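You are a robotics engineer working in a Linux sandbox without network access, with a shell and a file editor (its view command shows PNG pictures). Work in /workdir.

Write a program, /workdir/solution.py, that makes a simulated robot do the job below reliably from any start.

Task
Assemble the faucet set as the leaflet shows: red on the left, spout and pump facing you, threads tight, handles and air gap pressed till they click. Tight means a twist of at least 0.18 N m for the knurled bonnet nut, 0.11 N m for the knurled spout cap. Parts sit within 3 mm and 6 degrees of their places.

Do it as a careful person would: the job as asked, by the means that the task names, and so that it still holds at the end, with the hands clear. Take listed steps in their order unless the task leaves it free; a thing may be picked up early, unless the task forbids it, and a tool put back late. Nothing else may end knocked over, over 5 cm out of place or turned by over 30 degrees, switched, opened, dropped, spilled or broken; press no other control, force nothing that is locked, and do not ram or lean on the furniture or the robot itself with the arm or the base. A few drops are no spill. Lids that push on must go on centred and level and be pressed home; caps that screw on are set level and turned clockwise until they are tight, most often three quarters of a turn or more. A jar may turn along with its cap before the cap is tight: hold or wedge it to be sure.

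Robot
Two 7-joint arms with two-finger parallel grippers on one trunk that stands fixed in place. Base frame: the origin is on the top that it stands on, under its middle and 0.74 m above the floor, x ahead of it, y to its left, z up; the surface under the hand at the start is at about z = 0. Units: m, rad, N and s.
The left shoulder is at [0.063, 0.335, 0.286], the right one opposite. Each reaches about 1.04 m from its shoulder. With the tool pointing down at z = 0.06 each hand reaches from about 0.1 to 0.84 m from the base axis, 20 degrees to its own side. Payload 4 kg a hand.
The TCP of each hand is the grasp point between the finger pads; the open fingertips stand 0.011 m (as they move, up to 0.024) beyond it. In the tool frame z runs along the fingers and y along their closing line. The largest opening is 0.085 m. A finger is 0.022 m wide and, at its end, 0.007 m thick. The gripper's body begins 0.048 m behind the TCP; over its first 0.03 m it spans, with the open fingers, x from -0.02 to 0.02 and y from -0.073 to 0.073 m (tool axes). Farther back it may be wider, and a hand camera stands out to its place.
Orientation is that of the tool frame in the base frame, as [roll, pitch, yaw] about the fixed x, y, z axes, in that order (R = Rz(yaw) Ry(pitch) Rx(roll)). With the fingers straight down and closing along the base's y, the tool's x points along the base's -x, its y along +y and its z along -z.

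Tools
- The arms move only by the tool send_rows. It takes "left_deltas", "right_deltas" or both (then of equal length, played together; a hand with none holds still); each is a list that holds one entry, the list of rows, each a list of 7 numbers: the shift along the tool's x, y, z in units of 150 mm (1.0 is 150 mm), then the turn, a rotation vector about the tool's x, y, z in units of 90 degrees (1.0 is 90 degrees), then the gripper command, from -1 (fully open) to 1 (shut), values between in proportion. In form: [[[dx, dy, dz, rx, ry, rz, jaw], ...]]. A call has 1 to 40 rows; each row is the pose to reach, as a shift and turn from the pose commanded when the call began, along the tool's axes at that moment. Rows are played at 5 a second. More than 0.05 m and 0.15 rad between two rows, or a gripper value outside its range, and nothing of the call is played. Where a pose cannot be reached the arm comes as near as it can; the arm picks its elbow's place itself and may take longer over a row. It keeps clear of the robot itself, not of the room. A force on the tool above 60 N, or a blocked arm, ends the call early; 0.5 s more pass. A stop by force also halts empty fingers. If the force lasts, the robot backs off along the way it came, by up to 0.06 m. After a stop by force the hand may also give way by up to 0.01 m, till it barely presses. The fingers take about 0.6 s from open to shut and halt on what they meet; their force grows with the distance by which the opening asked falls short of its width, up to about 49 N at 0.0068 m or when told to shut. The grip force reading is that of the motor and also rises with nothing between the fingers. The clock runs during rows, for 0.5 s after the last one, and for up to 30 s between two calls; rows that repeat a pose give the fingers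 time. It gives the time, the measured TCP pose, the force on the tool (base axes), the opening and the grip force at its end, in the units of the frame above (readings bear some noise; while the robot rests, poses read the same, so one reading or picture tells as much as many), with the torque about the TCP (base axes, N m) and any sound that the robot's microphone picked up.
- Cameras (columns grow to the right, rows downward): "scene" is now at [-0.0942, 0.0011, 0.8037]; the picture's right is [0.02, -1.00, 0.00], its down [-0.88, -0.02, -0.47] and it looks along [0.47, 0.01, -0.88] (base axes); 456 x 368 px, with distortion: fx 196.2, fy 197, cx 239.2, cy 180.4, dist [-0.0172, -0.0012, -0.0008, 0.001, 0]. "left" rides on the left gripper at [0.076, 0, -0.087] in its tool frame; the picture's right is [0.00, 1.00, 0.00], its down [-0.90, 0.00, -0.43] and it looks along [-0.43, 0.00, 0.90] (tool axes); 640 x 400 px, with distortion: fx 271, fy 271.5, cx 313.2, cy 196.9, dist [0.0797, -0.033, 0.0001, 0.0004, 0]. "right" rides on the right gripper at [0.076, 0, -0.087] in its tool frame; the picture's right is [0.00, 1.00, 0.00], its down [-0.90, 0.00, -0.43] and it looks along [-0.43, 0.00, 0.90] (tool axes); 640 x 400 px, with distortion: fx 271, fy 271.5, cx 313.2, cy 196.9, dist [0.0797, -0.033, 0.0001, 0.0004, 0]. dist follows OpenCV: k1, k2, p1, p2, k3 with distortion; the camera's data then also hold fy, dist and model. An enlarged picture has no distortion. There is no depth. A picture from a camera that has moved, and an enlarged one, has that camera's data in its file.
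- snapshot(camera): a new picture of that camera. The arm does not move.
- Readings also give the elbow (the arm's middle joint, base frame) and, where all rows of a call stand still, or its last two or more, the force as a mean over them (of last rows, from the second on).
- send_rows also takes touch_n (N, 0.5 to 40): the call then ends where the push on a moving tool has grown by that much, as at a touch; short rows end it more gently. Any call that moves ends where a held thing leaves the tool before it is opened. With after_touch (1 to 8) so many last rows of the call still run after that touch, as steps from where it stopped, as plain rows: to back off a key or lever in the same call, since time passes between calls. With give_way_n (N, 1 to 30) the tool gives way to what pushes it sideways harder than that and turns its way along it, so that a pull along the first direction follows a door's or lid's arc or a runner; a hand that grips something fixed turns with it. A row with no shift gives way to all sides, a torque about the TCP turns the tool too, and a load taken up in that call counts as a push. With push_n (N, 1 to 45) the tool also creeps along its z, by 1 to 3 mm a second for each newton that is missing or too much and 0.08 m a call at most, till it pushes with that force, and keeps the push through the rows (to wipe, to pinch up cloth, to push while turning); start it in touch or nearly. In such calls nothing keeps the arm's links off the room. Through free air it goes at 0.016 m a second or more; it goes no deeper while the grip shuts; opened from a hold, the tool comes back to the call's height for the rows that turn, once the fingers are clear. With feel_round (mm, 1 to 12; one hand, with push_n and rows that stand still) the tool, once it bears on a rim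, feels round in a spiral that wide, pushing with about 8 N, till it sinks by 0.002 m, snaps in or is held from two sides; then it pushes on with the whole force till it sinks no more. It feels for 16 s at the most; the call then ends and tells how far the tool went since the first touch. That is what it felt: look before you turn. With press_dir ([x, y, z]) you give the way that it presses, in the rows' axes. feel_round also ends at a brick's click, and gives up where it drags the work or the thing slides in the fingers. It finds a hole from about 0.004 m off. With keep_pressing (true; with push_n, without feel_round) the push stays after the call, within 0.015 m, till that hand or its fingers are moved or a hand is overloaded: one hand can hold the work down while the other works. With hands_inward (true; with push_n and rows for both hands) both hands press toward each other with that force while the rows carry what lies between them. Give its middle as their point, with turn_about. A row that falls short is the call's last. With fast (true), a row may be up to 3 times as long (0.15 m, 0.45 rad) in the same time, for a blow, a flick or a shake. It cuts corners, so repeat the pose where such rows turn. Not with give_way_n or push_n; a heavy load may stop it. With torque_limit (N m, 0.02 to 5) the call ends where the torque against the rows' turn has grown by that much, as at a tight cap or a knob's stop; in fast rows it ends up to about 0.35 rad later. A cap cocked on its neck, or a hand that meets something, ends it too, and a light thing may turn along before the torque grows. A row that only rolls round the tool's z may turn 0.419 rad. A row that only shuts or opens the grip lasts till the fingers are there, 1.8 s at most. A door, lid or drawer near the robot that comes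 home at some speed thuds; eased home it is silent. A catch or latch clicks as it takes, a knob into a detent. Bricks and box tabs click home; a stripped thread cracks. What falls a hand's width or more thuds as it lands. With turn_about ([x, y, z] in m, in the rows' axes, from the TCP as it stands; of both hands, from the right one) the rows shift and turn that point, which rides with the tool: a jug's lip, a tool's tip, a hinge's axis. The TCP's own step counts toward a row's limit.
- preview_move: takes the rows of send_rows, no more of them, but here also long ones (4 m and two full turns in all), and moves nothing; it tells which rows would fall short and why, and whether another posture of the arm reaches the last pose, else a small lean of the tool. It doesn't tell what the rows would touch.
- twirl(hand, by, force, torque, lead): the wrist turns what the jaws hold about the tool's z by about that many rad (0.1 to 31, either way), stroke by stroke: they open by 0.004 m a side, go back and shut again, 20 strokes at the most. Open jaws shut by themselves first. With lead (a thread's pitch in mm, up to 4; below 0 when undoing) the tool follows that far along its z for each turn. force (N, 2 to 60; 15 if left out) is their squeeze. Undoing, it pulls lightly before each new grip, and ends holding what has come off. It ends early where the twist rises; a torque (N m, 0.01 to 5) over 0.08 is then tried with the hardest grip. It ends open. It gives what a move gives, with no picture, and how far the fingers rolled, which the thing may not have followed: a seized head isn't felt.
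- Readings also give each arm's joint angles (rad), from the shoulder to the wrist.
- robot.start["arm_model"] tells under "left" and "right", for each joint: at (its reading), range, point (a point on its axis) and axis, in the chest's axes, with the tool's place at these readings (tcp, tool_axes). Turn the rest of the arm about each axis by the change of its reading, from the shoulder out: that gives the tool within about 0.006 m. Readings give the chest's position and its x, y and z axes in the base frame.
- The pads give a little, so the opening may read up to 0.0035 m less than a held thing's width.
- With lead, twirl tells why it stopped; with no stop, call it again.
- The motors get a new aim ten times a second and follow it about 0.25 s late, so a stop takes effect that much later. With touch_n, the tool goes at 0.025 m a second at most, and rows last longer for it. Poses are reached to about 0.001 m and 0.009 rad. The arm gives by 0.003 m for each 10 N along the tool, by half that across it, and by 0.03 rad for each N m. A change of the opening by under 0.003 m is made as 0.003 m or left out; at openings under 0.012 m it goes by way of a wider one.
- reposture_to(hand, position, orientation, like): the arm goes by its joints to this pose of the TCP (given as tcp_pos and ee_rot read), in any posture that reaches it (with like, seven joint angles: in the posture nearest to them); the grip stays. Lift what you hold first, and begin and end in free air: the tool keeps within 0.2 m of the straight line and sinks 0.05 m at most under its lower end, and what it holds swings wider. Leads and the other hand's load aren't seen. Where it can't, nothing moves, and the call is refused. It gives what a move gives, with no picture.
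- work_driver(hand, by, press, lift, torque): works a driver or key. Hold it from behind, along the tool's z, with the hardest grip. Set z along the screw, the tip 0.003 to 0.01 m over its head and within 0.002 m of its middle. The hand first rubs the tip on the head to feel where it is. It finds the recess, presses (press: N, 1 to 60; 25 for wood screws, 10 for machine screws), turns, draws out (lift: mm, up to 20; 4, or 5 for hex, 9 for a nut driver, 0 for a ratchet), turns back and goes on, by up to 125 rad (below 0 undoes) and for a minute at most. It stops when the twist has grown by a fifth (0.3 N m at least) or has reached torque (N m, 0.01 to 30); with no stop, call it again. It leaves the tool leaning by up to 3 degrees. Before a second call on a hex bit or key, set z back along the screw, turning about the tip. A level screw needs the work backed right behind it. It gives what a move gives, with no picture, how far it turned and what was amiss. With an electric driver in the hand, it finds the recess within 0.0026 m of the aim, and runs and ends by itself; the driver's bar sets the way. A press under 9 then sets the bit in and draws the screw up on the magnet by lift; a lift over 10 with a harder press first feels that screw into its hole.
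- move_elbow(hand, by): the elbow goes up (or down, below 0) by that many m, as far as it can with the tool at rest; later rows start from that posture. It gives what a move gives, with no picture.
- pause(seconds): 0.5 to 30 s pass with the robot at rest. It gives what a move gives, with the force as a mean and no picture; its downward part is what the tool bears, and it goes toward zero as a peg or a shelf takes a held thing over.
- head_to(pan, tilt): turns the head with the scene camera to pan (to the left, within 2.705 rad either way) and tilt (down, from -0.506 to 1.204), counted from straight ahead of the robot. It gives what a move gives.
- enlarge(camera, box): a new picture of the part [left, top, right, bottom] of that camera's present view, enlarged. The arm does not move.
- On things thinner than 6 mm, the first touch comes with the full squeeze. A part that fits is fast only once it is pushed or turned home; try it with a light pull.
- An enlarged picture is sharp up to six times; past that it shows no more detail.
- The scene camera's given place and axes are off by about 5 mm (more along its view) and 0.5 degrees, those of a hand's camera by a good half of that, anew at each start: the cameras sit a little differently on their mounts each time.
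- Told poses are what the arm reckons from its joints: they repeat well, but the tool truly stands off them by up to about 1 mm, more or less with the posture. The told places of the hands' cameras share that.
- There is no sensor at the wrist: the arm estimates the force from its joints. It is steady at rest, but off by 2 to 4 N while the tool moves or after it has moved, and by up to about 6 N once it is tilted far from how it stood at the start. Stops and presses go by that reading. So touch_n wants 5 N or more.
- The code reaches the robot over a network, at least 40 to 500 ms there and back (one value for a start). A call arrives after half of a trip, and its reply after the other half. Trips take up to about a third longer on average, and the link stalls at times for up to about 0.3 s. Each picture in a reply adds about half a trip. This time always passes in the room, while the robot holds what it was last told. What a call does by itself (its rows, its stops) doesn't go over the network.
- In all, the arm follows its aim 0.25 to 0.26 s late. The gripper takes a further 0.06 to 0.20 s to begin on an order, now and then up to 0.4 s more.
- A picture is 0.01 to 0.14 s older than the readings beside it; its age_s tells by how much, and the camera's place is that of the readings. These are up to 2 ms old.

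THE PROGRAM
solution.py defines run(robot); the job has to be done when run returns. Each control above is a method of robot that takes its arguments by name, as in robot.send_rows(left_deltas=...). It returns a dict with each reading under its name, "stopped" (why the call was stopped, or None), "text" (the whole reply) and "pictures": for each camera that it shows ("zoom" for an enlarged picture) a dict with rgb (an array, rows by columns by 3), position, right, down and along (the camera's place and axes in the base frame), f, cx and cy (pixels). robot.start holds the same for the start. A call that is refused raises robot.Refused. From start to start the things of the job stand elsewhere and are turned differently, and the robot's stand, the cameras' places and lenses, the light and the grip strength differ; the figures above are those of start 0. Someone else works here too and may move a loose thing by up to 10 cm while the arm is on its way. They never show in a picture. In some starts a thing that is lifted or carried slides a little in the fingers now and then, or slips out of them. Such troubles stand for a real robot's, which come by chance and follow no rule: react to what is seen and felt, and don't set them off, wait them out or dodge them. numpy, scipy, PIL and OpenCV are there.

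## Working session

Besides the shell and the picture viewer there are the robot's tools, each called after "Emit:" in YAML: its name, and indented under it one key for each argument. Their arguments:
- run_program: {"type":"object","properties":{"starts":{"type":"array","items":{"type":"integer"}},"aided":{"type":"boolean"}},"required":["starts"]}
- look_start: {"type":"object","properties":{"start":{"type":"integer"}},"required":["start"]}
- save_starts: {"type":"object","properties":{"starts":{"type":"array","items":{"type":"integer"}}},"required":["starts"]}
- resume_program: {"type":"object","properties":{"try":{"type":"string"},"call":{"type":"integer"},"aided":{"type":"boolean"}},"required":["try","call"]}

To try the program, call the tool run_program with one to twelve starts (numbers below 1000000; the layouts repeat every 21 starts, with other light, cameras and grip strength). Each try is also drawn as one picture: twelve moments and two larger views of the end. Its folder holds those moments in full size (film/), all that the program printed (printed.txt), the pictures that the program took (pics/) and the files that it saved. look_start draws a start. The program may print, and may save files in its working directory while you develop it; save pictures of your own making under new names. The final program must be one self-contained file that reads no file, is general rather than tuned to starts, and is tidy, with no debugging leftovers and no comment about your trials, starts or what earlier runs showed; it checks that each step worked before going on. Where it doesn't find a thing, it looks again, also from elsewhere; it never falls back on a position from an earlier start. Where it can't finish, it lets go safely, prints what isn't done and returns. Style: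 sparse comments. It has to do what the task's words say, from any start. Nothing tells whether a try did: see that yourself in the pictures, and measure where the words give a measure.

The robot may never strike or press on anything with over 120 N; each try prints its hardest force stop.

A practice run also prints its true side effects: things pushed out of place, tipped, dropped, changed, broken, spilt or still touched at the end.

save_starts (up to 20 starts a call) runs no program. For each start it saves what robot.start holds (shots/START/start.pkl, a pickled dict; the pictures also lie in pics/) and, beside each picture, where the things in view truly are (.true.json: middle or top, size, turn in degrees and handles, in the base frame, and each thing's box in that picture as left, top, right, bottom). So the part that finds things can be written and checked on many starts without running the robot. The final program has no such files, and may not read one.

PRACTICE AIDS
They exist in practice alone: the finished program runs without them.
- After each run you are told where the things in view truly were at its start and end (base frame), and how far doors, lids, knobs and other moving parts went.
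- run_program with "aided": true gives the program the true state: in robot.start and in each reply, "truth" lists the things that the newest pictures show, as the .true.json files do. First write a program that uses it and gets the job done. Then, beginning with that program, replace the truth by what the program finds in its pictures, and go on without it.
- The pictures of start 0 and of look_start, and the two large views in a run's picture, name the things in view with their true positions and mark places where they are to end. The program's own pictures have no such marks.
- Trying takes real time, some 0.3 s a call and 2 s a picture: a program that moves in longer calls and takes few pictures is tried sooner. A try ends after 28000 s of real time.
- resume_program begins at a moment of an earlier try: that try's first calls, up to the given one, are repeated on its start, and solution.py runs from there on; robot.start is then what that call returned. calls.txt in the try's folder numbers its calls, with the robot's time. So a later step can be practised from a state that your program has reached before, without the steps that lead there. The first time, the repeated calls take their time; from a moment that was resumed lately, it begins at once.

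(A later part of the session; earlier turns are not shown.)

Emit:
run_program:
  starts: [216,217,218,219,220,221,222,223,224,225,226,227]

```text
start 216: the program ran to its end; ended at 1884 s after 719 calls; force stops 0; side effects: none; picture: runs/053_start216/film.png
truly, at the start (base frame, m): hot cartridge middle [0.29, 0.447, 0.032], turned 19.0 degrees; cold cartridge middle [0.457, -0.101, 0.032], turned 113.0 degrees; deck plate middle [0.456, 0.103, 0.01], turned -88.0 degrees; swivel spout middle [0.436, -0.335, 0.056], turned -90.0 degrees; soap pump collar middle [0.202, 0.206, 0.018], turned 27.0 degrees; soap pump middle [0.505, 0.487, 0.009], turned 64.0 degrees; knurled bonnet nut middle [0.197, 0.282, 0.009], turned -115.0 degrees; hot faucet handle middle [0.472, 0.317, 0.034], turned 90.0 degrees; knurled bonnet nut middle [0.275, -0.405, 0.009], turned -114.0 degrees; cold faucet handle middle [0.435, -0.218, 0.034], turned 106.0 degrees; knurled spout cap middle [0.178, -0.391, 0.012], turned -168.0 degrees; air gap cap middle [0.396, 0.555, 0.009], turned -21.0 degrees; air gap cover middle [0.239, -0.289, 0.023], turned 123.0 degrees; leaflet middle [0.607, -0.004, 0.133], turned -91.0 degrees
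truly, at the end (base frame, m): hot cartridge middle [0.365, 0.149, 0.126], turned -40.0 degrees; cold cartridge middle [0.366, -0.05, 0.126], turned -52.0 degrees; deck plate middle [0.365, 0.049, 0.094], turned 90.0 degrees; swivel spout middle [0.283, 0.051, 0.151], turned -91.0 degrees; soap pump collar middle [0.364, 0.228, 0.084], turned 171.0 degrees; soap pump middle [0.334, 0.226, 0.082], turned -86.0 degrees; knurled bonnet nut middle [0.365, 0.15, 0.12], turned 95.0 degrees; hot faucet handle middle [0.365, 0.149, 0.139], turned -90.0 degrees; cold faucet handle middle [0.366, -0.05, 0.139], turned -90.0 degrees; knurled spout cap middle [0.365, 0.05, 0.181], turned -149.0 degrees; air gap cap middle [0.365, -0.128, 0.115], turned 39.0 degrees; air gap cover middle [0.365, -0.128, 0.111], turned 78.0 degrees

start 217: the program ran to its end; ended at 1525 s after 669 calls; force stops 0; side effects: none; picture: runs/053_start217/film.png
truly, at the start (base frame, m): hot cartridge middle [0.184, 0.05, 0.032], turned -1.0 degrees; cold cartridge middle [0.476, -0.285, 0.032], turned 126.0 degrees; deck plate middle [0.182, -0.111, 0.01], turned -93.0 degrees; swivel spout middle [0.386, -0.435, 0.056], turned -90.0 degrees; soap pump collar middle [0.075, 0.214, 0.018], turned -45.0 degrees; soap pump middle [0.462, 0.389, 0.009], turned 158.0 degrees; knurled bonnet nut middle [0.22, 0.441, 0.009], turned 45.0 degrees; hot faucet handle middle [0.375, 0.25, 0.034], turned -123.0 degrees; knurled bonnet nut middle [0.372, -0.499, 0.009], turned 48.0 degrees; cold faucet handle middle [0.461, -0.207, 0.034], turned 37.0 degrees; knurled spout cap middle [0.422, -0.367, 0.012], turned -134.0 degrees; air gap cap middle [0.087, 0.042, 0.009],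 turned -144.0 degrees; air gap cover middle [0.566, -0.445, 0.023], turned -123.0 degrees; leaflet middle [0.628, -0.018, 0.133], turned -88.0 degrees
truly, at the end (base frame, m): cold cartridge middle [0.316, -0.15, 0.126], turned 36.0 degrees; deck plate middle [0.315, -0.049, 0.094], turned -90.0 degrees; swivel spout middle [0.233, -0.05, 0.151], turned -90.0 degrees; soap pump collar middle [0.314, 0.127, 0.084], turned 92.0 degrees; soap pump middle [0.283, 0.126, 0.082], turned -87.0 degrees; hot faucet handle middle [0.315, 0.05, 0.139], turned 90.0 degrees; cold faucet handle middle [0.316, -0.15, 0.139], turned 0.0 degrees; knurled spout cap middle [0.315, -0.05, 0.181], turned 98.0 degrees; air gap cover middle [0.315, -0.228, 0.111], turned -123.0 degrees

start 218: the program ran to its end; ended at 1821 s after 771 calls; force stops 0; side effects: none; picture: runs/053_start218/film.png
truly, at the start (base frame, m): hot cartridge middle [0.159, 0.214, 0.032], turned -177.0 degrees; cold cartridge middle [0.556, -0.067, 0.032], turned -49.0 degrees; deck plate middle [0.192, 0.403, 0.01], turned 72.0 degrees; swivel spout middle [0.436, -0.185, 0.056], turned -90.0 degrees; soap pump collar middle [0.577, 0.557, 0.018], turned 85.0 degrees; soap pump middle [0.722, 0.71, 0.009], turned -78.0 degrees; knurled bonnet nut middle [0.301, 0.719, 0.009], turned -35.0 degrees; hot faucet handle middle [0.512, 0.472, 0.034], turned -52.0 degrees; knurled bonnet nut middle [0.501, 0.156, 0.009], turned 22.0 degrees; cold faucet handle middle [0.495, -0.09, 0.034], turned -90.0 degrees; knurled spout cap middle [0.453, 0.034, 0.012], turned -157.0 degrees; air gap cap middle [0.374, 0.489, 0.009], turned 115.0 degrees; air gap cover middle [0.232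, -0.016, 0.023], turned 174.0 degrees; leaflet middle [0.639, 0.2, 0.133], turned -90.0 degrees
truly, at the end (base frame, m): hot cartridge middle [0.365, 0.3, 0.126], turned 61.0 degrees; cold cartridge middle [0.365, 0.1, 0.126], turned 72.0 degrees; deck plate middle [0.366, 0.2, 0.094], turned -90.0 degrees; swivel spout middle [0.283, 0.2, 0.151], turned -90.0 degrees; soap pump collar middle [0.365, 0.379, 0.084], turned 40.0 degrees; soap pump middle [0.334, 0.378, 0.082], turned -89.0 degrees; knurled bonnet nut middle [0.365, 0.1, 0.12], turned -155.0 degrees; hot faucet handle middle [0.365, 0.3, 0.139], turned 0.0 degrees; knurled bonnet nut middle [0.365, 0.3, 0.12], turned 108.0 degrees; cold faucet handle middle [0.365, 0.1, 0.139], turned -90.0 degrees; knurled spout cap middle [0.365, 0.2, 0.181], turned 163.0 degrees; air gap cap middle [0.365, 0.022, 0.115], turned -21.0 degrees; air gap cover middle [0.365, 0.022, 0.111], turned -36.0 degrees
cold bonnet nut: it slipped out of the fingers
cold bonnet nut: it slipped out of the fingers
cold handle: it slipped out of the fingers
cold handle: it slipped out of the fingers

start 219: the program ran to its end; ended at 1645 s after 787 calls; force stops 0; side effects: none; picture: runs/053_start219/film.png
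truly, at the start (base frame, m): hot cartridge middle [0.494, 0.261, 0.032], turned -22.0 degrees; cold cartridge middle [0.472, -0.18, 0.032], turned -178.0 degrees; deck plate middle [0.139, 0.085, 0.01], turned -65.0 degrees; swivel spout middle [0.436, -0.335, 0.056], turned -90.0 degrees; soap pump collar middle [0.401, 0.403, 0.02], turned -20.0 degrees; soap pump middle [0.512, 0.489, 0.009], turned 153.0 degrees; hot faucet handle middle [0.405, 0.317, 0.034], turned -91.0 degrees; knurled bonnet nut middle [0.238, -0.16, 0.009], turned 162.0 degrees; cold faucet handle middle [0.495, -0.25, 0.034], turned -92.0 degrees; knurled spout cap middle [0.487, -0.112, 0.012], turned -118.0 degrees; air gap cap middle [0.164, 0.395, 0.009], turned 0.0 degrees; air gap cover middle [0.23, -0.293, 0.023], turned 142.0 degrees; leaflet middle [0.672, 0.024, 0.133], turned -98.0 degrees
truly, at the end (base frame, m): hot cartridge middle [0.364, 0.15, 0.126], turned 38.0 degrees; cold cartridge middle [0.365, -0.05, 0.126], turned 138.0 degrees; deck plate middle [0.366, 0.051, 0.094], turned 90.0 degrees; swivel spout middle [0.283, 0.051, 0.151], turned -90.0 degrees; soap pump collar middle [0.365, 0.227, 0.084], turned 162.0 degrees; soap pump middle [0.334, 0.228, 0.082], turned -91.0 degrees; hot faucet handle middle [0.364, 0.15, 0.139], turned -90.0 degrees; knurled bonnet nut middle [0.365, -0.05, 0.12], turned 158.0 degrees; cold faucet handle middle [0.365, -0.05, 0.139], turned -90.0 degrees; knurled spout cap middle [0.365, 0.05, 0.181], turned -81.0 degrees; air gap cover middle [0.365, -0.128, 0.111], turned 178.0 degrees
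cold bonnet nut: it cannot be made out in the fingers
cold bonnet nut: it slipped out of the fingers
pump collar: it slipped out of the fingers
air gap cover: it slipped out of the fingers
air gap cover: it slipped out of the fingers

start 220: the program ran to its end; ended at 1647 s after 671 calls; force stops 0; side effects: none; picture: runs/053_start220/film.png
truly, at the start (base frame, m): hot cartridge middle [0.225, 0.331, 0.032], turned 32.0 degrees; cold cartridge middle [0.221, -0.34, 0.032], turned -45.0 degrees; deck plate middle [0.23, -0.04, 0.01], turned 51.0 degrees; swivel spout middle [0.436, -0.385, 0.056], turned -90.0 degrees; soap pump collar middle [0.355, 0.502, 0.018], turned -10.0 degrees; soap pump middle [0.479, 0.538, 0.009], turned -90.0 degrees; knurled bonnet nut middle [0.097, 0.16, 0.009], turned 136.0 degrees; hot faucet handle middle [0.587, 0.313, 0.034], turned -121.0 degrees; knurled bonnet nut middle [0.225, -0.262, 0.009], turned 122.0 degrees; cold faucet handle middle [0.446, -0.263, 0.034], turned -176.0 degrees; knurled spout cap middle [0.59, -0.28, 0.012], turned 60.0 degrees; air gap cap middle [0.609, 0.464, 0.009], turned -51.0 degrees; air gap cover middle [0.358, -0.522, 0.023], turned 89.0 degrees; leaflet middle [0.654, 0.006, 0.133], turned -92.0 degrees; cabinet screw box middle [0.52, -0.56, 0.038], turned -6.0 degrees
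truly, at the end (base frame, m): deck plate middle [0.366, -0.001, 0.094], turned 90.0 degrees; swivel spout middle [0.283, 0.0, 0.151], turned -90.0 degrees; soap pump collar middle [0.364, 0.177, 0.084], turned 4.0 degrees; soap pump middle [0.334, 0.176, 0.082], turned -89.0 degrees; hot faucet handle middle [0.365, 0.1, 0.139], turned -90.0 degrees; cold faucet handle middle [0.365, -0.101, 0.139], turned -90.0 degrees; knurled spout cap middle [0.365, 0.0, 0.181], turned -172.0 degrees; air gap cap middle [0.365, -0.178, 0.115], turned 68.0 degrees; air gap cover middle [0.365, -0.178, 0.111], turned -138.0 degrees
cold handle: it slipped out of the fingers

start 221: the program ran to its end; ended at 1621 s after 677 calls; force stops 0; side effects: none; picture: runs/053_start221/film.png
truly, at the start (base frame, m): hot cartridge middle [0.351, 0.457, 0.032], turned 14.0 degrees; cold cartridge middle [0.489, -0.12, 0.032], turned -169.0 degrees; deck plate middle [0.198, -0.033, 0.01], turned -84.0 degrees; swivel spout middle [0.436, -0.385, 0.056], turned -90.0 degrees; soap pump collar middle [0.218, 0.271, 0.018], turned -103.0 degrees; soap pump middle [0.51, 0.357, 0.009], turned 13.0 degrees; knurled bonnet nut middle [0.634, 0.283, 0.009], turned -31.0 degrees; hot faucet handle middle [0.502, 0.114, 0.034], turned 67.0 degrees; knurled bonnet nut middle [0.172, -0.497, 0.009], turned -112.0 degrees; cold faucet handle middle [0.41, -0.306, 0.034], turned -2.0 degrees; knurled spout cap middle [0.614, -0.346, 0.012], turned 68.0 degrees; air gap cap middle [0.148, 0.169, 0.009], turned 36.0 degrees; air gap cover middle [0.326, -0.492, 0.023], turned -62.0 degrees
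truly, at the end (base frame, m): hot cartridge middle [0.366, 0.1, 0.126], turned -31.0 degrees; cold cartridge middle [0.366, -0.1, 0.126], turned 40.0 degrees; deck plate middle [0.365, 0.001, 0.094], turned -91.0 degrees; swivel spout middle [0.283, 0.001, 0.151], turned -91.0 degrees; soap pump collar middle [0.364, 0.177, 0.084], turned 31.0 degrees; soap pump middle [0.333, 0.177, 0.082], turned -90.0 degrees; knurled bonnet nut middle [0.365, -0.1, 0.12], turned 28.0 degrees; hot faucet handle middle [0.366, 0.1, 0.139], turned -90.0 degrees; cold faucet handle middle [0.366, -0.1, 0.139], turned -90.0 degrees; knurled spout cap middle [0.365, 0.0, 0.181], turned -138.0 degrees; air gap cover middle [0.365, -0.178, 0.111], turned 58.0 degrees

start 222: the program ran to its end; ended at 1421 s after 607 calls; force stops 0; side effects: none; picture: runs/053_start222/film.png
truly, at the start (base frame, m): hot cartridge middle [0.482, 0.438, 0.032], turned -28.0 degrees; cold cartridge middle [0.635, -0.212, 0.032], turned 138.0 degrees; deck plate middle [0.203, 0.156, 0.01], turned 114.0 degrees; swivel spout middle [0.436, -0.385, 0.056], turned -90.0 degrees; soap pump collar middle [0.564, 0.464, 0.018], turned 52.0 degrees; soap pump middle [0.47, 0.385, 0.058], turned -90.0 degrees; knurled bonnet nut middle [0.225, 0.47, 0.009], turned 67.0 degrees; hot faucet handle middle [0.462, 0.249, 0.034], turned 34.0 degrees; knurled bonnet nut middle [0.165, -0.234, 0.009], turned 135.0 degrees; cold faucet handle middle [0.449, -0.271, 0.034], turned 40.0 degrees; knurled spout cap middle [0.391, -0.555, 0.012], turned -173.0 degrees; air gap cap middle [0.631, 0.364, 0.009], turned 38.0 degrees; air gap cover middle [0.207, -0.401, 0.023], turned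 167.0 degrees
truly, at the end (base frame, m): hot cartridge middle [0.365, 0.1, 0.126], turned -163.0 degrees; cold cartridge middle [0.366, -0.1, 0.126], turned -117.0 degrees; deck plate middle [0.366, -0.001, 0.094], turned -90.0 degrees; swivel spout middle [0.283, 0.0, 0.151], turned -90.0 degrees; soap pump collar middle [0.366, 0.179, 0.084], turned -142.0 degrees; soap pump middle [0.335, 0.179, 0.082], turned -90.0 degrees; knurled bonnet nut middle [0.365, 0.1, 0.12], turned 17.0 degrees; hot faucet handle middle [0.365, 0.1, 0.139], turned -90.0 degrees; knurled bonnet nut middle [0.365, -0.1, 0.12], turned -16.0 degrees; cold faucet handle middle [0.366, -0.1, 0.139], turned 0.0 degrees; knurled spout cap middle [0.365, 0.0, 0.181], turned 86.0 degrees; air gap cap middle [0.365, -0.178, 0.115], turned 127.0 degrees; air gap cover middle [0.365, -0.178, 0.111], turned 167.0 degrees

start 223: the program ran to its end; ended at 1271 s after 591 calls; force stops 0; side effects: none; picture: runs/053_start223/film.png
truly, at the start (base frame, m): hot cartridge middle [0.434, 0.319, 0.032], turned -176.0 degrees; cold cartridge middle [0.505, -0.034, 0.032], turned 70.0 degrees; deck plate middle [0.217, 0.087, 0.01], turned -100.0 degrees; swivel spout middle [0.436, -0.385, 0.056], turned -90.0 degrees; soap pump collar middle [0.187, 0.341, 0.018], turned -111.0 degrees; soap pump middle [0.486, 0.417, 0.009], turned -154.0 degrees; knurled bonnet nut middle [0.334, 0.554, 0.009], turned -149.0 degrees; hot faucet handle middle [0.492, 0.224, 0.034], turned -96.0 degrees; knurled bonnet nut middle [0.647, -0.402, 0.009], turned -26.0 degrees; cold faucet handle middle [0.482, -0.178, 0.034], turned -87.0 degrees; knurled spout cap middle [0.414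, -0.519, 0.012], turned 179.0 degrees; air gap cap middle [0.476, 0.09, 0.009], turned -85.0 degrees; air gap cover middle [0.157, -0.251, 0.023], turned -2.0 degrees; leaflet middle [0.674, 0.008, 0.133], turned -82.0 degrees
truly, at the end (base frame, m): hot cartridge middle [0.366, 0.1, 0.126], turned -146.0 degrees; cold cartridge middle [0.364, -0.1, 0.126], turned -125.0 degrees; deck plate middle [0.366, 0.001, 0.094], turned 90.0 degrees; swivel spout middle [0.283, 0.001, 0.151], turned -90.0 degrees; soap pump collar middle [0.364, 0.178, 0.084], turned -35.0 degrees; soap pump middle [0.335, 0.178, 0.082], turned -90.0 degrees; knurled bonnet nut middle [0.365, 0.1, 0.12], turned 4.0 degrees; hot faucet handle middle [0.366, 0.1, 0.139], turned 0.0 degrees; knurled bonnet nut middle [0.365, -0.1, 0.12], turned -68.0 degrees; cold faucet handle middle [0.364, -0.1, 0.139], turned 0.0 degrees; knurled spout cap middle [0.365, 0.0, 0.181], turned 96.0 degrees; air gap cap middle [0.365, -0.178, 0.115], turned -9.0 degrees; air gap cover middle [0.365, -0.178, 0.111], turned -122.0 degrees

start 224: the program ran to its end; ended at 1265 s after 611 calls; force stops 0; side effects: none; picture: runs/053_start224/film.png
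truly, at the start (base frame, m): cold cartridge middle [0.328, -0.341, 0.032], turned 170.0 degrees; deck plate middle [0.121, 0.107, 0.01], turned -98.0 degrees; swivel spout middle [0.386, -0.185, 0.056], turned -90.0 degrees; soap pump collar middle [0.497, 0.613, 0.018], turned -54.0 degrees; soap pump middle [0.463, 0.516, 0.009], turned 92.0 degrees; knurled bonnet nut middle [0.285, 0.679, 0.009], turned 72.0 degrees; hot faucet handle middle [0.43, 0.411, 0.034], turned 127.0 degrees; knurled bonnet nut middle [0.24, -0.356, 0.009], turned 135.0 degrees; cold faucet handle middle [0.43, -0.058, 0.034], turned -26.0 degrees; knurled spout cap middle [0.153, -0.103, 0.012], turned 145.0 degrees; air gap cap middle [0.152, 0.339, 0.009], turned -169.0 degrees; air gap cover middle [0.613, -0.047, 0.023], turned 3.0 degrees; leaflet middle [0.603, 0.22, 0.133], turned -92.0 degrees
truly, at the end (base frame, m): deck plate middle [0.315, 0.2, 0.094], turned -91.0 degrees; swivel spout middle [0.233, 0.199, 0.151], turned -89.0 degrees; soap pump collar middle [0.314, 0.379, 0.084], turned -8.0 degrees; soap pump middle [0.284, 0.377, 0.082], turned -86.0 degrees; knurled bonnet nut middle [0.315, 0.3, 0.12], turned 112.0 degrees; hot faucet handle middle [0.316, 0.3, 0.139], turned 0.0 degrees; cold faucet handle middle [0.315, 0.1, 0.139], turned -90.0 degrees; knurled spout cap middle [0.315, 0.2, 0.181], turned 152.0 degrees; air gap cover middle [0.315, 0.022, 0.111], turned 168.0 degrees

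start 225: the program ran to its end; ended at 1756 s after 780 calls; force stops 0; side effects: none; picture: runs/053_start225/film.png
truly, at the start (base frame, m): hot cartridge middle [0.468, -0.199, 0.032], turned -37.0 degrees; cold cartridge middle [0.173, -0.307, 0.032], turned -95.0 degrees; deck plate middle [0.13, -0.168, 0.01], turned 37.0 degrees; swivel spout middle [0.436, -0.585, 0.056], turned -90.0 degrees; soap pump collar middle [0.338, 0.322, 0.018], turned -134.0 degrees; soap pump middle [0.483, 0.241, 0.009], turned 91.0 degrees; knurled bonnet nut middle [0.452, 0.143, 0.009], turned -120.0 degrees; hot faucet handle middle [0.439, 0.061, 0.034], turned -99.0 degrees; knurled bonnet nut middle [0.355, -0.686, 0.009], turned 50.0 degrees; cold faucet handle middle [0.478, -0.461, 0.034], turned -94.0 degrees; knurled spout cap middle [0.626, -0.477, 0.012], turned 4.0 degrees; air gap cap middle [0.195, 0.041, 0.009], turned 109.0 degrees; air gap cover middle [0.38, -0.49, 0.023], turned -30.0 degrees; leaflet middle [0.652, -0.142, 0.133], turned -93.0 degrees
truly, at the end (base frame, m): hot cartridge middle [0.365, -0.1, 0.126], turned -97.0 degrees; deck plate middle [0.366, -0.2, 0.094], turned 90.0 degrees; swivel spout middle [0.283, -0.199, 0.151], turned -90.0 degrees; soap pump collar middle [0.366, -0.021, 0.084], turned -68.0 degrees; soap pump middle [0.335, -0.021, 0.082], turned -89.0 degrees; knurled bonnet nut middle [0.365, -0.1, 0.12], turned 13.0 degrees; hot faucet handle middle [0.365, -0.1, 0.139], turned 90.0 degrees; cold faucet handle middle [0.365, -0.299, 0.139], turned 89.0 degrees; knurled spout cap middle [0.365, -0.2, 0.181], turned -111.0 degrees; air gap cover middle [0.365, -0.378, 0.111], turned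 120.0 degrees
hot bonnet nut: it slipped out of the fingers
hot bonnet nut: it slipped out of the fingers
hot bonnet nut: it slipped out of the fingers

start 226: the program ran to its end; ended at 630 s after 341 calls; force stops 0; side effects: none; picture: runs/053_start226/film.png
truly, at the start (base frame, m): hot cartridge middle [0.319, 0.462, 0.032], turned -55.0 degrees; cold cartridge middle [0.102, -0.191, 0.032], turned -18.0 degrees; deck plate middle [0.209, 0.066, 0.01], turned -102.0 degrees; swivel spout middle [0.436, -0.285, 0.056], turned -90.0 degrees; soap pump collar middle [0.251, 0.491, 0.018], turned 86.0 degrees; soap pump middle [0.494, 0.456, 0.009], turned -54.0 degrees; knurled bonnet nut middle [0.219, 0.361, 0.009], turned -70.0 degrees; hot faucet handle middle [0.464, 0.259, 0.034], turned 13.0 degrees; knurled bonnet nut middle [0.256, -0.425, 0.009], turned -142.0 degrees; cold faucet handle middle [0.461, -0.144, 0.034], turned 10.0 degrees; knurled spout cap middle [0.376, -0.175, 0.012], turned -101.0 degrees; air gap cap middle [0.326, 0.574, 0.009], turned 69.0 degrees; air gap cover middle [0.242, -0.35, 0.023], turned 7.0 degrees; leaflet middle [0.662, 0.059, 0.133], turned -79.0 degrees
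truly, at the end (base frame, m): hot cartridge middle [0.319, 0.462, 0.032], turned -55.0 degrees; cold cartridge middle [0.102, -0.191, 0.032], turned -18.0 degrees; deck plate middle [0.209, 0.066, 0.01], turned -102.0 degrees; swivel spout middle [0.436, -0.285, 0.056], turned -90.0 degrees; soap pump collar middle [0.251, 0.491, 0.018], turned 86.0 degrees; soap pump middle [0.494, 0.456, 0.009], turned -54.0 degrees; knurled bonnet nut middle [0.219, 0.361, 0.009], turned -70.0 degrees; hot faucet handle middle [0.464, 0.259, 0.034], turned 13.0 degrees; knurled bonnet nut middle [0.256, -0.425, 0.009], turned -142.0 degrees; cold faucet handle middle [0.461, -0.144, 0.034], turned 10.0 degrees; knurled spout cap middle [0.376, -0.175, 0.012], turned -101.0 degrees; air gap cap middle [0.326, 0.574, 0.009], turned 69.0 degrees; air gap cover middle [0.242, -0.35, 0.023], turned 7.0 degrees
survey: the hand camera does not show its fingers
survey: the hand camera does not show its fingers
survey: the hand camera does not show its fingers
survey: the hand camera does not show its fingers
survey: the hand camera does not show its fingers
survey: the hand camera does not show its fingers
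survey: the hand camera does not show its fingers
survey: the hand camera does not show its fingers
survey: the hand camera does not show its fingers
Not done, since it gave up on the survey: survey, hot cartridge, cold cartridge, deck plate, hot bonnet nut, cold bonnet nut, spout, spout cap, hot handle, cold handle, air gap cap, pump collar, air gap cover, soap pump, last look

start 227: the program ran to its end; ended at 1567 s after 631 calls; force stops 0; side effects: none; picture: runs/053_start227/film.png
truly, at the start (base frame, m): hot cartridge middle [0.509, 0.3, 0.032], turned -9.0 degrees; cold cartridge middle [0.409, -0.257, 0.032], turned -13.0 degrees; deck plate middle [0.166, -0.143, 0.01], turned -136.0 degrees; swivel spout middle [0.386, -0.435, 0.056], turned -90.0 degrees; soap pump collar middle [0.137, 0.053, 0.018], turned -102.0 degrees; soap pump middle [0.463, 0.361, 0.009], turned 108.0 degrees; knurled bonnet nut middle [0.403, -0.014, 0.009], turned 47.0 degrees; hot faucet handle middle [0.523, 0.197, 0.034], turned -111.0 degrees; knurled bonnet nut middle [0.46, -0.167, 0.009], turned -8.0 degrees; cold faucet handle middle [0.423, -0.337, 0.034], turned -115.0 degrees; knurled spout cap middle [0.163, -0.456, 0.012], turned -93.0 degrees; air gap cap middle [0.343, 0.213, 0.009], turned -14.0 degrees; air gap cover middle [0.317, -0.553, 0.023], turned 134.0 degrees; leaflet middle [0.622, -0.111, 0.133], turned -98.0 degrees
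truly, at the end (base frame, m): hot cartridge middle [0.315, 0.05, 0.126], turned -55.0 degrees; cold cartridge middle [0.316, -0.15, 0.126], turned -72.0 degrees; deck plate middle [0.315, -0.05, 0.094], turned 90.0 degrees; swivel spout middle [0.233, -0.049, 0.151], turned -90.0 degrees; soap pump collar middle [0.314, 0.128, 0.084], turned 18.0 degrees; soap pump middle [0.284, 0.127, 0.082], turned -89.0 degrees; knurled bonnet nut middle [0.315, -0.15, 0.12], turned -91.0 degrees; hot faucet handle middle [0.315, 0.05, 0.139], turned -90.0 degrees; knurled bonnet nut middle [0.315, 0.05, 0.12], turned 20.0 degrees; cold faucet handle middle [0.316, -0.15, 0.139], turned -90.0 degrees; knurled spout cap middle [0.315, -0.05, 0.181], turned 79.0 degrees; air gap cap middle [0.315, -0.228, 0.115], turned -59.0 degrees; air gap cover middle [0.315, -0.228, 0.111], turned -62.0 degrees
soap pump: it cannot be made out in the fingers
```

```bash
cd /workdir; cat tmp/s5.py; grep enlarge runs/053_start226/calls.txt | head -30 | tr '\n' ';'; ls runs/053_start226/pics | head -40 | tr '\n' ' '
```

```text
import sys, cv2, numpy as np, glob, os
exec(open('dev/off.py').read())
ims=[]
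for a in sys.argv[2:]:
    if '_start' in a: run=a; continue
    f='runs/%s/pics/%03d_zoom.png'%(run,int(a))
    ims.append(label(cv2.resize(cv2.imread(f),(480,300),interpolation=cv2.INTER_AREA),run[4:]+' '+a))
sheet(ims,int(sys.argv[1]))
11 27.2 s enlarge;15 37.4 s enlarge;19 44.5 s enlarge;23 53.1 s enlarge;28 68.0 s enlarge;29 68.4 s enlarge;33 73.7 s enlarge;34 74.1 s enlarge;41 92.2 s enlarge;45 98.1 s enlarge;49 103.4 s enlarge;54 107.6 s enlarge;61 125.0 s enlarge;65 131.8 s enlarge;69 140.1 s enlarge;74 154.8 s enlarge;75 155.1 s enlarge;79 160.3 s enlarge;80 160.7 s enlarge;87 178.4 s enlarge;91 184.4 s enlarge;95 189.5 s enlarge;100 193.8 s enlarge;107 211.2 s enlarge;111 218.0 s enlarge;115 226.3 s enlarge;120 240.8 s enlarge;121 241.2 s enlarge;125 246.4 s enlarge;126 246.7 s enlarge;000_left.json 000_left.png 000_right.json 000_right.png 000_scene.json 000_scene.png 013_scene.json 013_scene.png 014_zoom.json 014_zoom.png 019_zoom.json 019_zoom.png 025_zoom.json 025_zoom.png 030_zoom.json 030_zoom.png 036_zoom.json 036_zoom.png 037_zoom.json 037_zoom.png 042_zoom.json 042_zoom.png 043_zoom.json 043_zoom.png 053_zoom.json 053_zoom.png 058_zoom.json 058_zoom.png 063_zoom.json 063_zoom.png 067_scene.json 067_scene.png 068_zoom.json 068_zoom.png 077_zoom.json 077_zoom.png 082_zoom.json 082_zoom.png 087_zoom.json 087_zoom.png 
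```

```bash
cd /workdir && sed -n 1,262p src/30_vision.py
```

```text
# ---------------------------------------------------------------- vision

def ramp(x, zero, one):
    return np.clip((x - zero) / (one - zero), 0, 1)


def tones(rgb):
    """Lightness, warmth and greenness, on a log scale."""
    r, g, b = cv2.split(np.log(cv2.GaussianBlur(rgb.astype(np.float32), (0, 0), 0.9) + 6))
    return np.dstack([(r + g + b) / 3, r - b, g - (r + b) / 2])


def eye_of(picture):
    return pose(picture['position'], np.column_stack([picture[k] for k in ('right', 'down', 'along')]))


def bench_tone(picture):
    """The warmth and greenness of the bench: the commonest among the warmer pixels."""
    tone = tones(picture['rgb'])[::3, ::3, 1:].reshape(-1, 2)
    tone = tone[tone[:, 0] > np.percentile(tone[:, 0], 90) - 0.2]
    return np.median(tone, axis=0)


def sample(image, uv):
    return cv2.remap(image, uv.astype(np.float32), None, cv2.INTER_LINEAR, borderMode=cv2.BORDER_REPLICATE)


class View:
    """An undistorted picture with its camera's pose."""

    def __init__(self, picture, eye, wood):
        self.eye, self.f, self.centre = eye, picture['f'], np.array([picture['cx'], picture['cy']])
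        self.tones = tones(picture['rgb'])
        self.size = np.array(self.tones.shape[1::-1])
        tone = self.tones[..., 1:] - wood
        bench = (np.abs(tone) < (0.15, 0.035)).all(2)
        if bench.mean() > 0.15:
            tone -= np.median(tone[bench], axis=0)
        warm, green = tone[..., 0], tone[..., 1]
        self.colours = {GREEN: ramp(green, 0.1, 0.25) * ramp(warm, 0.0, -0.2), BLUE: ramp(warm, -0.46, -0.68),
                        RED: ramp(green, -0.12, -0.25) * ramp(warm, -0.1, 0.1),
                        BRASS: ramp(warm + 3 * green, 0.28, 0.5) * ramp(warm, 0.0, 0.15)}
        vivid = np.max(list(self.colours.values()), axis=0)
        self.colours[GREY] = ramp(warm + 1.5 * green, -0.12, -0.26) * (1 - vivid)
        self.colours[WOOD] = 1 - np.maximum(vivid, self.colours[GREY])
        # Glare washes brass out to the hue of the bench, but leaves it lighter.
        around = ndimage.median_filter(self.tones[::16, ::16, 0], 13, mode='reflect')
        glare = ramp(self.tones[..., 0] - cv2.resize(around, tuple(self.size)), 0.14, 0.26)
        self.colours[BRASS] = np.maximum(self.colours[BRASS], glare * ramp(warm + 3 * green, -0.05, 0.1))
        self.front = self.robot = self.depths([])

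    def project(self, points):
        p = apply(inv(self.eye), points)
        z = np.maximum(p[..., 2], 0.01)
        return self.centre + self.f * p[..., :2] / z[..., None], z

    def keep_new(self, earlier):
        """Takes all that an earlier view from the same place shows alike for bare bench."""
        uv = np.stack(np.meshgrid(*map(np.arange, self.size)), -1)
        rays = np.dstack([(uv - self.centre) / self.f, np.ones(uv.shape[:2])]) @ self.eye[:3, :3].T
        uv = earlier.project(self.eye[:3, 3] + rays * self.eye[2, 3] / np.maximum(-rays[..., 2:], 0.1))[0]
        now, then = (tone - cv2.GaussianBlur(tone, (0, 0), 5) * np.float32([1, 0, 0])
                     for tone in (self.tones, sample(earlier.tones, uv)))
        now, around = now - np.median(now - then, axis=(0, 1)), np.ones((5, 5), np.uint8)
        excess = (np.maximum(now - cv2.dilate(then, around), cv2.erode(then, around) - now) * [1, 1, 2]).max(2)
        new = cv2.morphologyEx(ramp(excess, 0.04, 0.09), cv2.MORPH_CLOSE, np.ones((15, 15), np.uint8))
        self.colours = {k: (colour * new + (k == WOOD) * (1 - new)).astype(np.float32) for k, colour in self.colours.items()}

    def footprint(self):
        """The middle and half size of a box round what it shows of the bench."""
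        corners = (np.array([(0, 0), (1, 0), (0, 1), (1, 1)]) * self.size - self.centre) / self.f
        rays = unit(np.column_stack([corners, np.ones(4)])) @ self.eye[:3, :3].T
        ends = rays[:, :2] * self.eye[2, 3] / np.maximum(-rays[:, 2:], 0.6)
        ends = np.vstack([ends, 0.7 * ends]) + self.eye[:2, 3]
        return (ends.min(0) + ends.max(0)) / 2, np.ptp(ends, axis=0) / 2

    def pixels(self, points):
        """Rows and columns of the points, their depths, and which are in the picture."""
        uv, z = self.project(points)
        at = np.clip(np.round(uv), 0, self.size - 1).astype(int)
        return (at[..., 1], at[..., 0]), z, ((uv > 1) & (uv < self.size - 2)).all(-1) & (z > 0.02)

    def depths(self, things):
        """The depth picture of some shapes at their poses."""
        front = np.full(self.size[::-1], 9, np.float32)
        for shape, T in things:
            if not self.pixels(apply(T, shape.hull(0.01)))[2].any():
                continue
            (v, u), z, inside = self.pixels(apply(T, shape.skin[:, :3]))
            if inside.any():
                layer = np.full_like(front, 9)
                np.minimum.at(layer, (v[inside], u[inside]), z[inside].astype(np.float32))
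                k = 2 * int(0.6 * shape.step * MM * self.f / np.percentile(z[inside], 10) + 0.7) + 1
                front = np.minimum(front, cv2.erode(layer, np.ones((k, k), np.uint8)))
        return front

    def sees(self, points, front, slack=0.002):
        at, z, inside = self.pixels(points)
        return inside & (z < front[at] + slack)

    def edges(self, shape, T, front):
        """The shape's visible edge points, with their normals in the picture."""
        eye = apply(inv(T), self.eye[:3, 3])
        skin, fold = shape.skin, shape.creases
        ray = skin[:, :3] - eye
        rim = np.abs((skin[:, 3:6] * ray).sum(1)) < np.abs((skin[:, 6:9] * ray).sum(1))
        fold = fold[np.minimum(*[(fold[:, i:i + 3] * (fold[:, :3] - eye)).sum(1) for i in (3, 6)]) < 0]
        points = apply(T, np.vstack([skin[rim, :3], fold[:, :3]]))
        out = unit(np.vstack([skin[rim, 3:6], fold[:, 3:6] + fold[:, 6:9]])) @ T[:3, :3].T
        along = unit(np.vstack([np.cross(skin[rim, 3:6], skin[rim, 6:9]), np.cross(fold[:, 3:6], fold[:, 6:9])]))
        lift = shape.step * MM + 1.5 * np.linalg.norm(eye) / self.f
        seen = self.sees(points + out * lift, front) & self.sees(points, self.front)
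        points, along = points[seen], along[seen] @ T[:3, :3].T
        uv = self.project(points)[0]
        normals = unit(self.project(points + along * 1e-4)[0] - uv)[:, ::-1] * [1, -1]
        cell = max(2.0, 1.2 * MM * self.f / np.linalg.norm(eye))
        keep = np.unique(np.round(uv / cell) @ [1, 4096], return_index=True)[1]
        keep = keep[::len(keep) // 600 + 1]
        return points[keep], normals[keep]

    def profiles(self, points, normals, half):
        """How much of an edge there is along each normal, every half pixel."""
        line = self.project(points)[0][:, None] + np.arange(-half - 2, half + 2.1, 0.5)[:, None] * normals[:, None]
        side = normals[:, None, ::-1] * [1, -1]
        tone = sum(sample(self.tones, line + k * side) for k in (-1.5, 0, 1.5)) / 3
        slope = np.linalg.norm((tone[:, 2:] - tone[:, :-2]) * [1, 1, 2], axis=2)[:, 3:-3]
        return slope / (slope + 0.02 + np.median(slope, axis=1, keepdims=True))

    def pulls(self, points, normals):
        """How a shift of each point moves it along its normal, in pixels for a metre."""
        uv, z = self.project(points)
        local = np.column_stack([normals, -(normals * (uv - self.centre)).sum(1) / self.f])
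        return (local * self.f / z[:, None]) @ self.eye[:3, :3].T


def levers(points, pulls, frame):
    return np.hstack([pulls @ frame[:3, :3], np.cross(points - frame[:3, 3], pulls) @ frame[:3, :3]])


def twist(values):
    return pose(values[:3]) @ turn(values[3:6])


def consensus(profiles, slopes, mean):
    """The step, in units of its spread, that puts the most points on edges."""
    rng, middle = np.random.default_rng(0), profiles.shape[1] // 2
    rows, step, spread = np.arange(len(profiles)), np.zeros_like(mean), np.eye(len(mean))
    for _ in range(6):
        tries = rng.multivariate_normal(step, spread, 500)
        moves = 2 * tries @ slopes.T
        soft = ndimage.maximum_filter1d(profiles ** 2, 2 * int(0.25 * np.median(moves.std(0))) + 1, axis=1)
        at = np.clip(np.round(moves).astype(int) + middle, 0, 2 * middle)
        merit = soft[rows, at].mean(1) - 0.002 * ((tries - mean) ** 2).sum(1)
        best = tries[np.argsort(-merit)[:30]]
        step, spread = best.mean(0), np.cov(best.T) + 0.1 * spread
    return step


def nearest_edges(profiles, expected):
    """The offset and strength of the edge nearest to each expected offset, in pixels."""
    left, mid, right = profiles[:, :-2], profiles[:, 1:-1], profiles[:, 2:]
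    offsets = (np.arange(mid.shape[1]) - mid.shape[1] // 2 + (right - left) / (4 * mid - 2 * left - 2 * right + 1e-6)) / 2
    peak = (mid >= left) & (mid > right) & (mid > 0.25)
    best = np.argmin(np.where(peak, np.abs(offsets - expected[:, None]) / (mid + 0.01), np.inf), axis=1)
    rows = np.arange(len(best))
    return np.where(peak, offsets, 99)[rows, best], mid[rows, best]


def polish(profiles, slopes, mean, slack):
    step = np.zeros_like(mean)
    for factor in (3, 2.5, 2, 2, 1.5, 1.5, 1, 1, 1, 1):
        expected = slopes @ step
        offsets, strength = nearest_edges(profiles, expected)
        weights = 0.3 * (strength / slack / (1 + ((offsets - expected) / (factor * slack)) ** 2)) ** 2
        step = np.linalg.solve(slopes.T @ (slopes * weights[:, None]) + np.eye(len(step)),
                               slopes.T @ (weights * offsets) + mean)
    return step


def align(view, observe, spread, rounds=(1, 0.4, 0, 0)):
    """Finds the values for which the edges that observe(values) gives lie on the picture's edges."""
    values = np.zeros(len(spread))
    for share in rounds:
        points, normals, slopes = observe(values)
        if len(points) < 10:
            break
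        slopes = slopes * spread * (share or 1)
        if share:
            half = int(np.clip(2.5 * np.median(np.linalg.norm(slopes, axis=1)), 6, 60))
            values += consensus(view.profiles(points, normals, half), slopes, -values / spread / share) * spread * share
        else:
            slack = 0.6 + 0.08 * MM * view.f / view.project(points)[1]
            values += polish(view.profiles(points, normals, 8), slopes, -values / spread, slack) * spread
        values = np.clip(values, -3 * spread, 3 * spread)
    return values


def spreads(*values):
    """Spreads along and about x, y and z, from millimetres and degrees."""
    return np.array(values, float) * np.repeat([MM, DEG], 3)


def fit(view, things, spread, frame, **options):
    """The small motion that makes the things fit the picture; its spread is in the frame's axes."""
    def motion(values):
        return frame @ twist(values) @ inv(frame)

    def observe(values):
        moved = [(shape, motion(values) @ T) for shape, T in things]
        front = view.depths(moved)
        points, normals = map(np.vstack, zip(*[view.edges(shape, T, front) for shape, T in moved]))
        return points, normals, levers(points, view.pulls(points, normals), frame @ pose(values[:3]))

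    return motion(align(view, observe, spread, **options))


def evidence(view, things, play=0.3):
    """Which of the things' edge points the picture shows, give or take so many mm, and how strongly."""
    front = view.depths(things)
    points, normals = map(np.vstack, zip(*[view.edges(shape, T, front) for shape, T in things]))
    if len(points) < 10:
        return np.zeros((2, 1))
    offsets, strength = nearest_edges(view.profiles(points, normals, 8), np.zeros(len(points)))
    slack = 0.8 + play * MM * view.f / view.project(points)[1]
    return ramp(strength, 0.2, 0.45) * ramp(np.abs(offsets), 1.6 * slack, 0.8 * slack), strength


def agreement(view, things, play=0.3):
    return evidence(view, things, play)[0].mean()


def colouring(view, shape, T):
    """How well the colours bear the shape out at T, and how much of it is in sight."""
    skin = shape.skin[::len(shape.skin) // 2500 + 1]
    points, normals = apply(T, skin[:, :3]), skin[:, 3:6] @ T[:3, :3].T
    ray = unit(points - view.eye[:3, 3])
    facing = -(normals * ray).sum(1)
    at, z, inside = view.pixels(points)
    bare = (facing > 0.1) & (~inside | (z < view.depths([(shape, T)])[at] + 0.004))
    seen = bare & inside & (z < view.front[at] + 0.002)
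    if not seen.any():
        return 0.0, 0.0
    mirrors_sky = (ray + 2 * facing[:, None] * normals)[:, 2] > 0.45
    finish = np.where((skin[:, 9] == CHROME) & mirrors_sky, GREY, skin[:, 9])
    shares = [np.average(colour[at][here], weights=facing[here]) for k, colour in view.colours.items()
              if (here := seen & (finish == k)).sum() > 6]
    return np.prod(shares) ** (1 / len(shares)) if shares else 0.7, facing[seen].sum() / facing[bare].sum()


def gloss(view, shape, T):
    """How much the shape's dome looks like a mirror ball under a light from above."""
    points = apply(T, shape.dome)
    normals, ray = unit(points - T[:3, 3]), unit(points - view.eye[:3, 3])
    facing = -(normals * ray).sum(1)
    seen = (facing > 0.3) & view.sees(points, view.front)
    lightness = view.tones[view.pixels(points[seen])[0]][:, 0]
    if seen.sum() < 30 or lightness.std() < 0.1:
        return 0.0
    lights = unit(EZ + np.vstack([0 * EZ] + [slant * circle(1, 0.7) for slant in (0.3, 0.6, 1)]))
    mirrored = (ray + 2 * facing[:, None] * normals)[seen]
    return ramp(np.corrcoef(lightness, np.exp(3 * lights @ mirrored.T))[0, 1:].max(), 0.55, 0.8)
```

```bash
cd /workdir; python3 tmp/s5.py 3 053_start226 19 53 58 63 25 77; grep -n -A14 'def pad_shape' src/20_shapes.py; grep -n -A12 'def finger_blocks\|def tip_reach' src/20_shapes.py; cat runs/053_start226/pics/053_zoom.json | head -c 900
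```

```text
128:def pad_shape(width):
129-    """The edges of the finger pads that the hand's camera sees."""
130-    tip, shape = tip_reach(width) / MM, Shape()
131-    for side in (-1, 1):
132-        y = side * (width / 2 / MM + np.array([-0.07, 1.42, 6.54]))
133-        lines = [((10.8, at, tip - 34), (10.8, at, tip - 4), EX, EY) for at in y]
134-        lines += [((10.8, y[1], z), (10.8, y[2], z), EX, EZ) for z in (tip - 3.2, tip - 37.1)]
135-        lines += [((-10.8, y[0], tip - 34), (-10.8, y[0], tip - 5), EX, -side * EY),
136-                  ((-7, y[0], tip), (7, y[0], tip), EZ, -side * EY)]
137-        for a, b, *normals in lines:
138-            shape.add(pose(), np.linspace(a, b, 24), *normals)
139-    return shape
140-
141-
142-@by_millimetre
104:def tip_reach(width):
105-    """How far the fingertips stand beyond the TCP at this opening."""
106-    return np.sqrt(0.0575 ** 2 - (width / 2 - 0.0055) ** 2) - 0.0328
107-
108-
109-def by_millimetre(build):
110-    cached = functools.cache(build)
111-    return lambda width: cached(int(np.clip(round(width / MM), 0, 85)) * MM)
112-
113-
114:def finger_blocks(width):
115-    """Pad, pad holder and link of a finger, each as half width, thickness, back end and front end."""
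116-    tip = tip_reach(width) / MM
117-    return [(11, 7, tip - 37, tip), (9, 13, tip - 33, tip - 7), (19, 32, -50, tip - 33)]
118-
119-
120-@by_millimetre
121-def finger_shape(width):
122-    shape = Shape(2)
123-    for (half, thick, low, high), side in itertools.product(finger_blocks(width), (-1, 1)):
124-        shape.block(ANY, (0, side * (width / MM + thick) / 2), (half, thick / 2), low, high)
125-    return shape
126-
{"position": [0.2122, -0.2021, 0.4196], "right": [0.8646, 0.5024, 0.0022], "down": [0.4902, -0.8446, 0.2155], "along": [0.1101, -0.1853, -0.9765], "f": 479.8, "cx": 330.4, "cy": 49.2, "age_s": 0.04}
```

View /workdir/tmp/a.png

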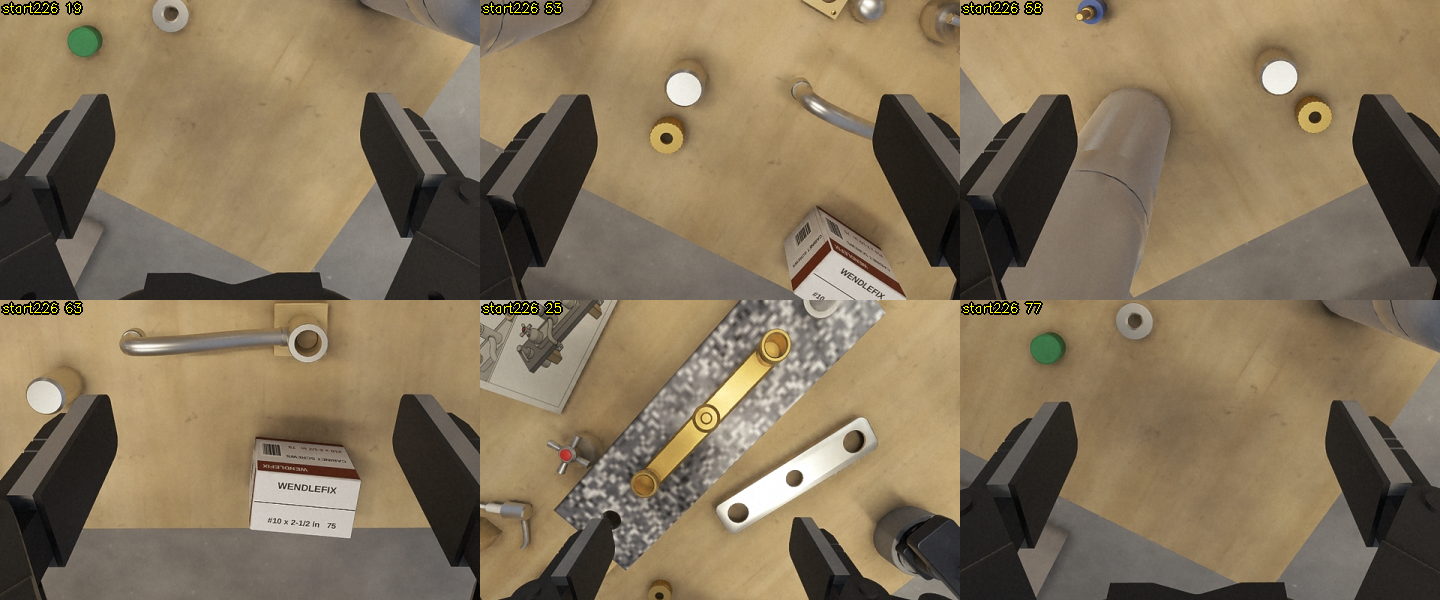

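Emit:
save_starts:
  starts: [226]

```text
shots/226: start.pkl, pics/000_scene.true.json, pics/000_right.true.json, pics/000_left.true.json
```

```bash
cd /workdir && grep -h find_mount runs/04[156]_start*/log.txt runs/050_start*/log.txt | awk '{print $NF}' | sort -n | tr '\n' ' '; echo; grep -h find_mount runs/04[56]_start*/log.txt | cut -c1-90 | head -24
```

```text
0.28 0.30 0.38 0.40 0.46 0.47 0.49 0.78 0.91 0.92 0.93 0.93 0.93 0.93 0.93 0.93 0.94 0.94 0.94 0.94 0.94 0.94 0.94 0.94 0.95 0.95 0.95 0.95 0.95 0.95 0.95 0.95 0.96 0.96 0.96 0.96 0.96 0.96 0.96 0.97 0.97 0.97 0.97 0.97 0.97 0.97 0.97 0.97 0.97 0.97 0.97 0.97 0.97 0.97 0.97 0.98 0.98 0.98 0.98 0.98 0.98 0.98 0.98 0.98 0.98 0.98 0.98 0.98 0.98 0.98 0.99 0.99 0.99 0.99 0.99 0.99 0.99 0.99 0.99 0.99 0.99 0.99 
15 t33 find_mount left [ 74.6   0.5 -87. ] [-20.1 -19.9  88.2] 0.98
41 t81 find_mount right [ 79.4   2.2 -91.2] [-20.1 -20.   88.3] 0.94
16 t40 find_mount left [ 78.3  -3.  -82.6] [-20.2 -19.9  88.4] 0.98
42 t92 find_mount right [ 78.4   1.3 -85.8] [-20.  -20.   88.3] 0.94
15 t35 find_mount left [ 75.6  -1.3 -85.4] [-20.  -20.   88.3] 0.97
42 t93 find_mount right [ 75.4   1.1 -88.2] [-20.  -20.2  88.3] 0.99
15 t36 find_mount left [ 74.9   2.8 -82.6] [-20.  -19.8  88.5] 0.99
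41 t90 find_mount right [ 72.7  -1.1 -85.6] [-19.9 -20.   88.2] 0.49
15 t37 find_mount left [ 77.8  -1.7 -81. ] [-19.9 -20.1  88.2] 0.99
42 t96 find_mount right [ 76.1  -2.4 -88.7] [-20.  -19.9  88.5] 0.98
15 t37 find_mount left [ 72.5  -0.1 -84.5] [-19.9 -19.9  88.3] 0.98
43 t93 find_mount right [ 76.2   2.  -84.9] [-20.  -20.   88.2] 0.93
15 t38 find_mount left [ 74.1  -1.9 -89.6] [-20.  -19.7  88.4] 0.97
41 t96 find_mount right [ 75.2  -0.  -85.5] [-20.1 -19.9  88.3] 0.95
15 t34 find_mount left [ 75.8  -1.  -87.7] [-19.9 -20.   88.3] 0.98
43 t94 find_mount right [ 78.3  -1.6 -83.9] [-20.1 -19.8  88.4] 0.96
15 t32 find_mount left [ 74.5  -1.1 -83.2] [-20.1 -19.9  88.6] 0.96
41 t80 find_mount right [ 77.9   1.1 -89.8] [-20.1 -20.   88.6] 0.99
15 t41 find_mount left [ 74.9   0.6 -80.9] [-19.8 -20.1  88.1] 0.40
41 t102 find_mount right [ 73.1  -1.5 -81.6] [-19.9 -20.   88.3] 0.94
15 t35 find_mount left [ 72.5   1.1 -86.2] [-20.1 -19.9  88.5] 0.97
42 t92 find_mount right [ 78.   -0.4 -86.6] [-20.  -20.1  88.3] 0.95
15 t36 find_mount left [ 77.8   1.7 -87.1] [-20.  -20.   88.6] 0.91
42 t92 find_mount right [ 79.1  -1.9 -85.8] [-20.  -20.   88.4] 0.97
```

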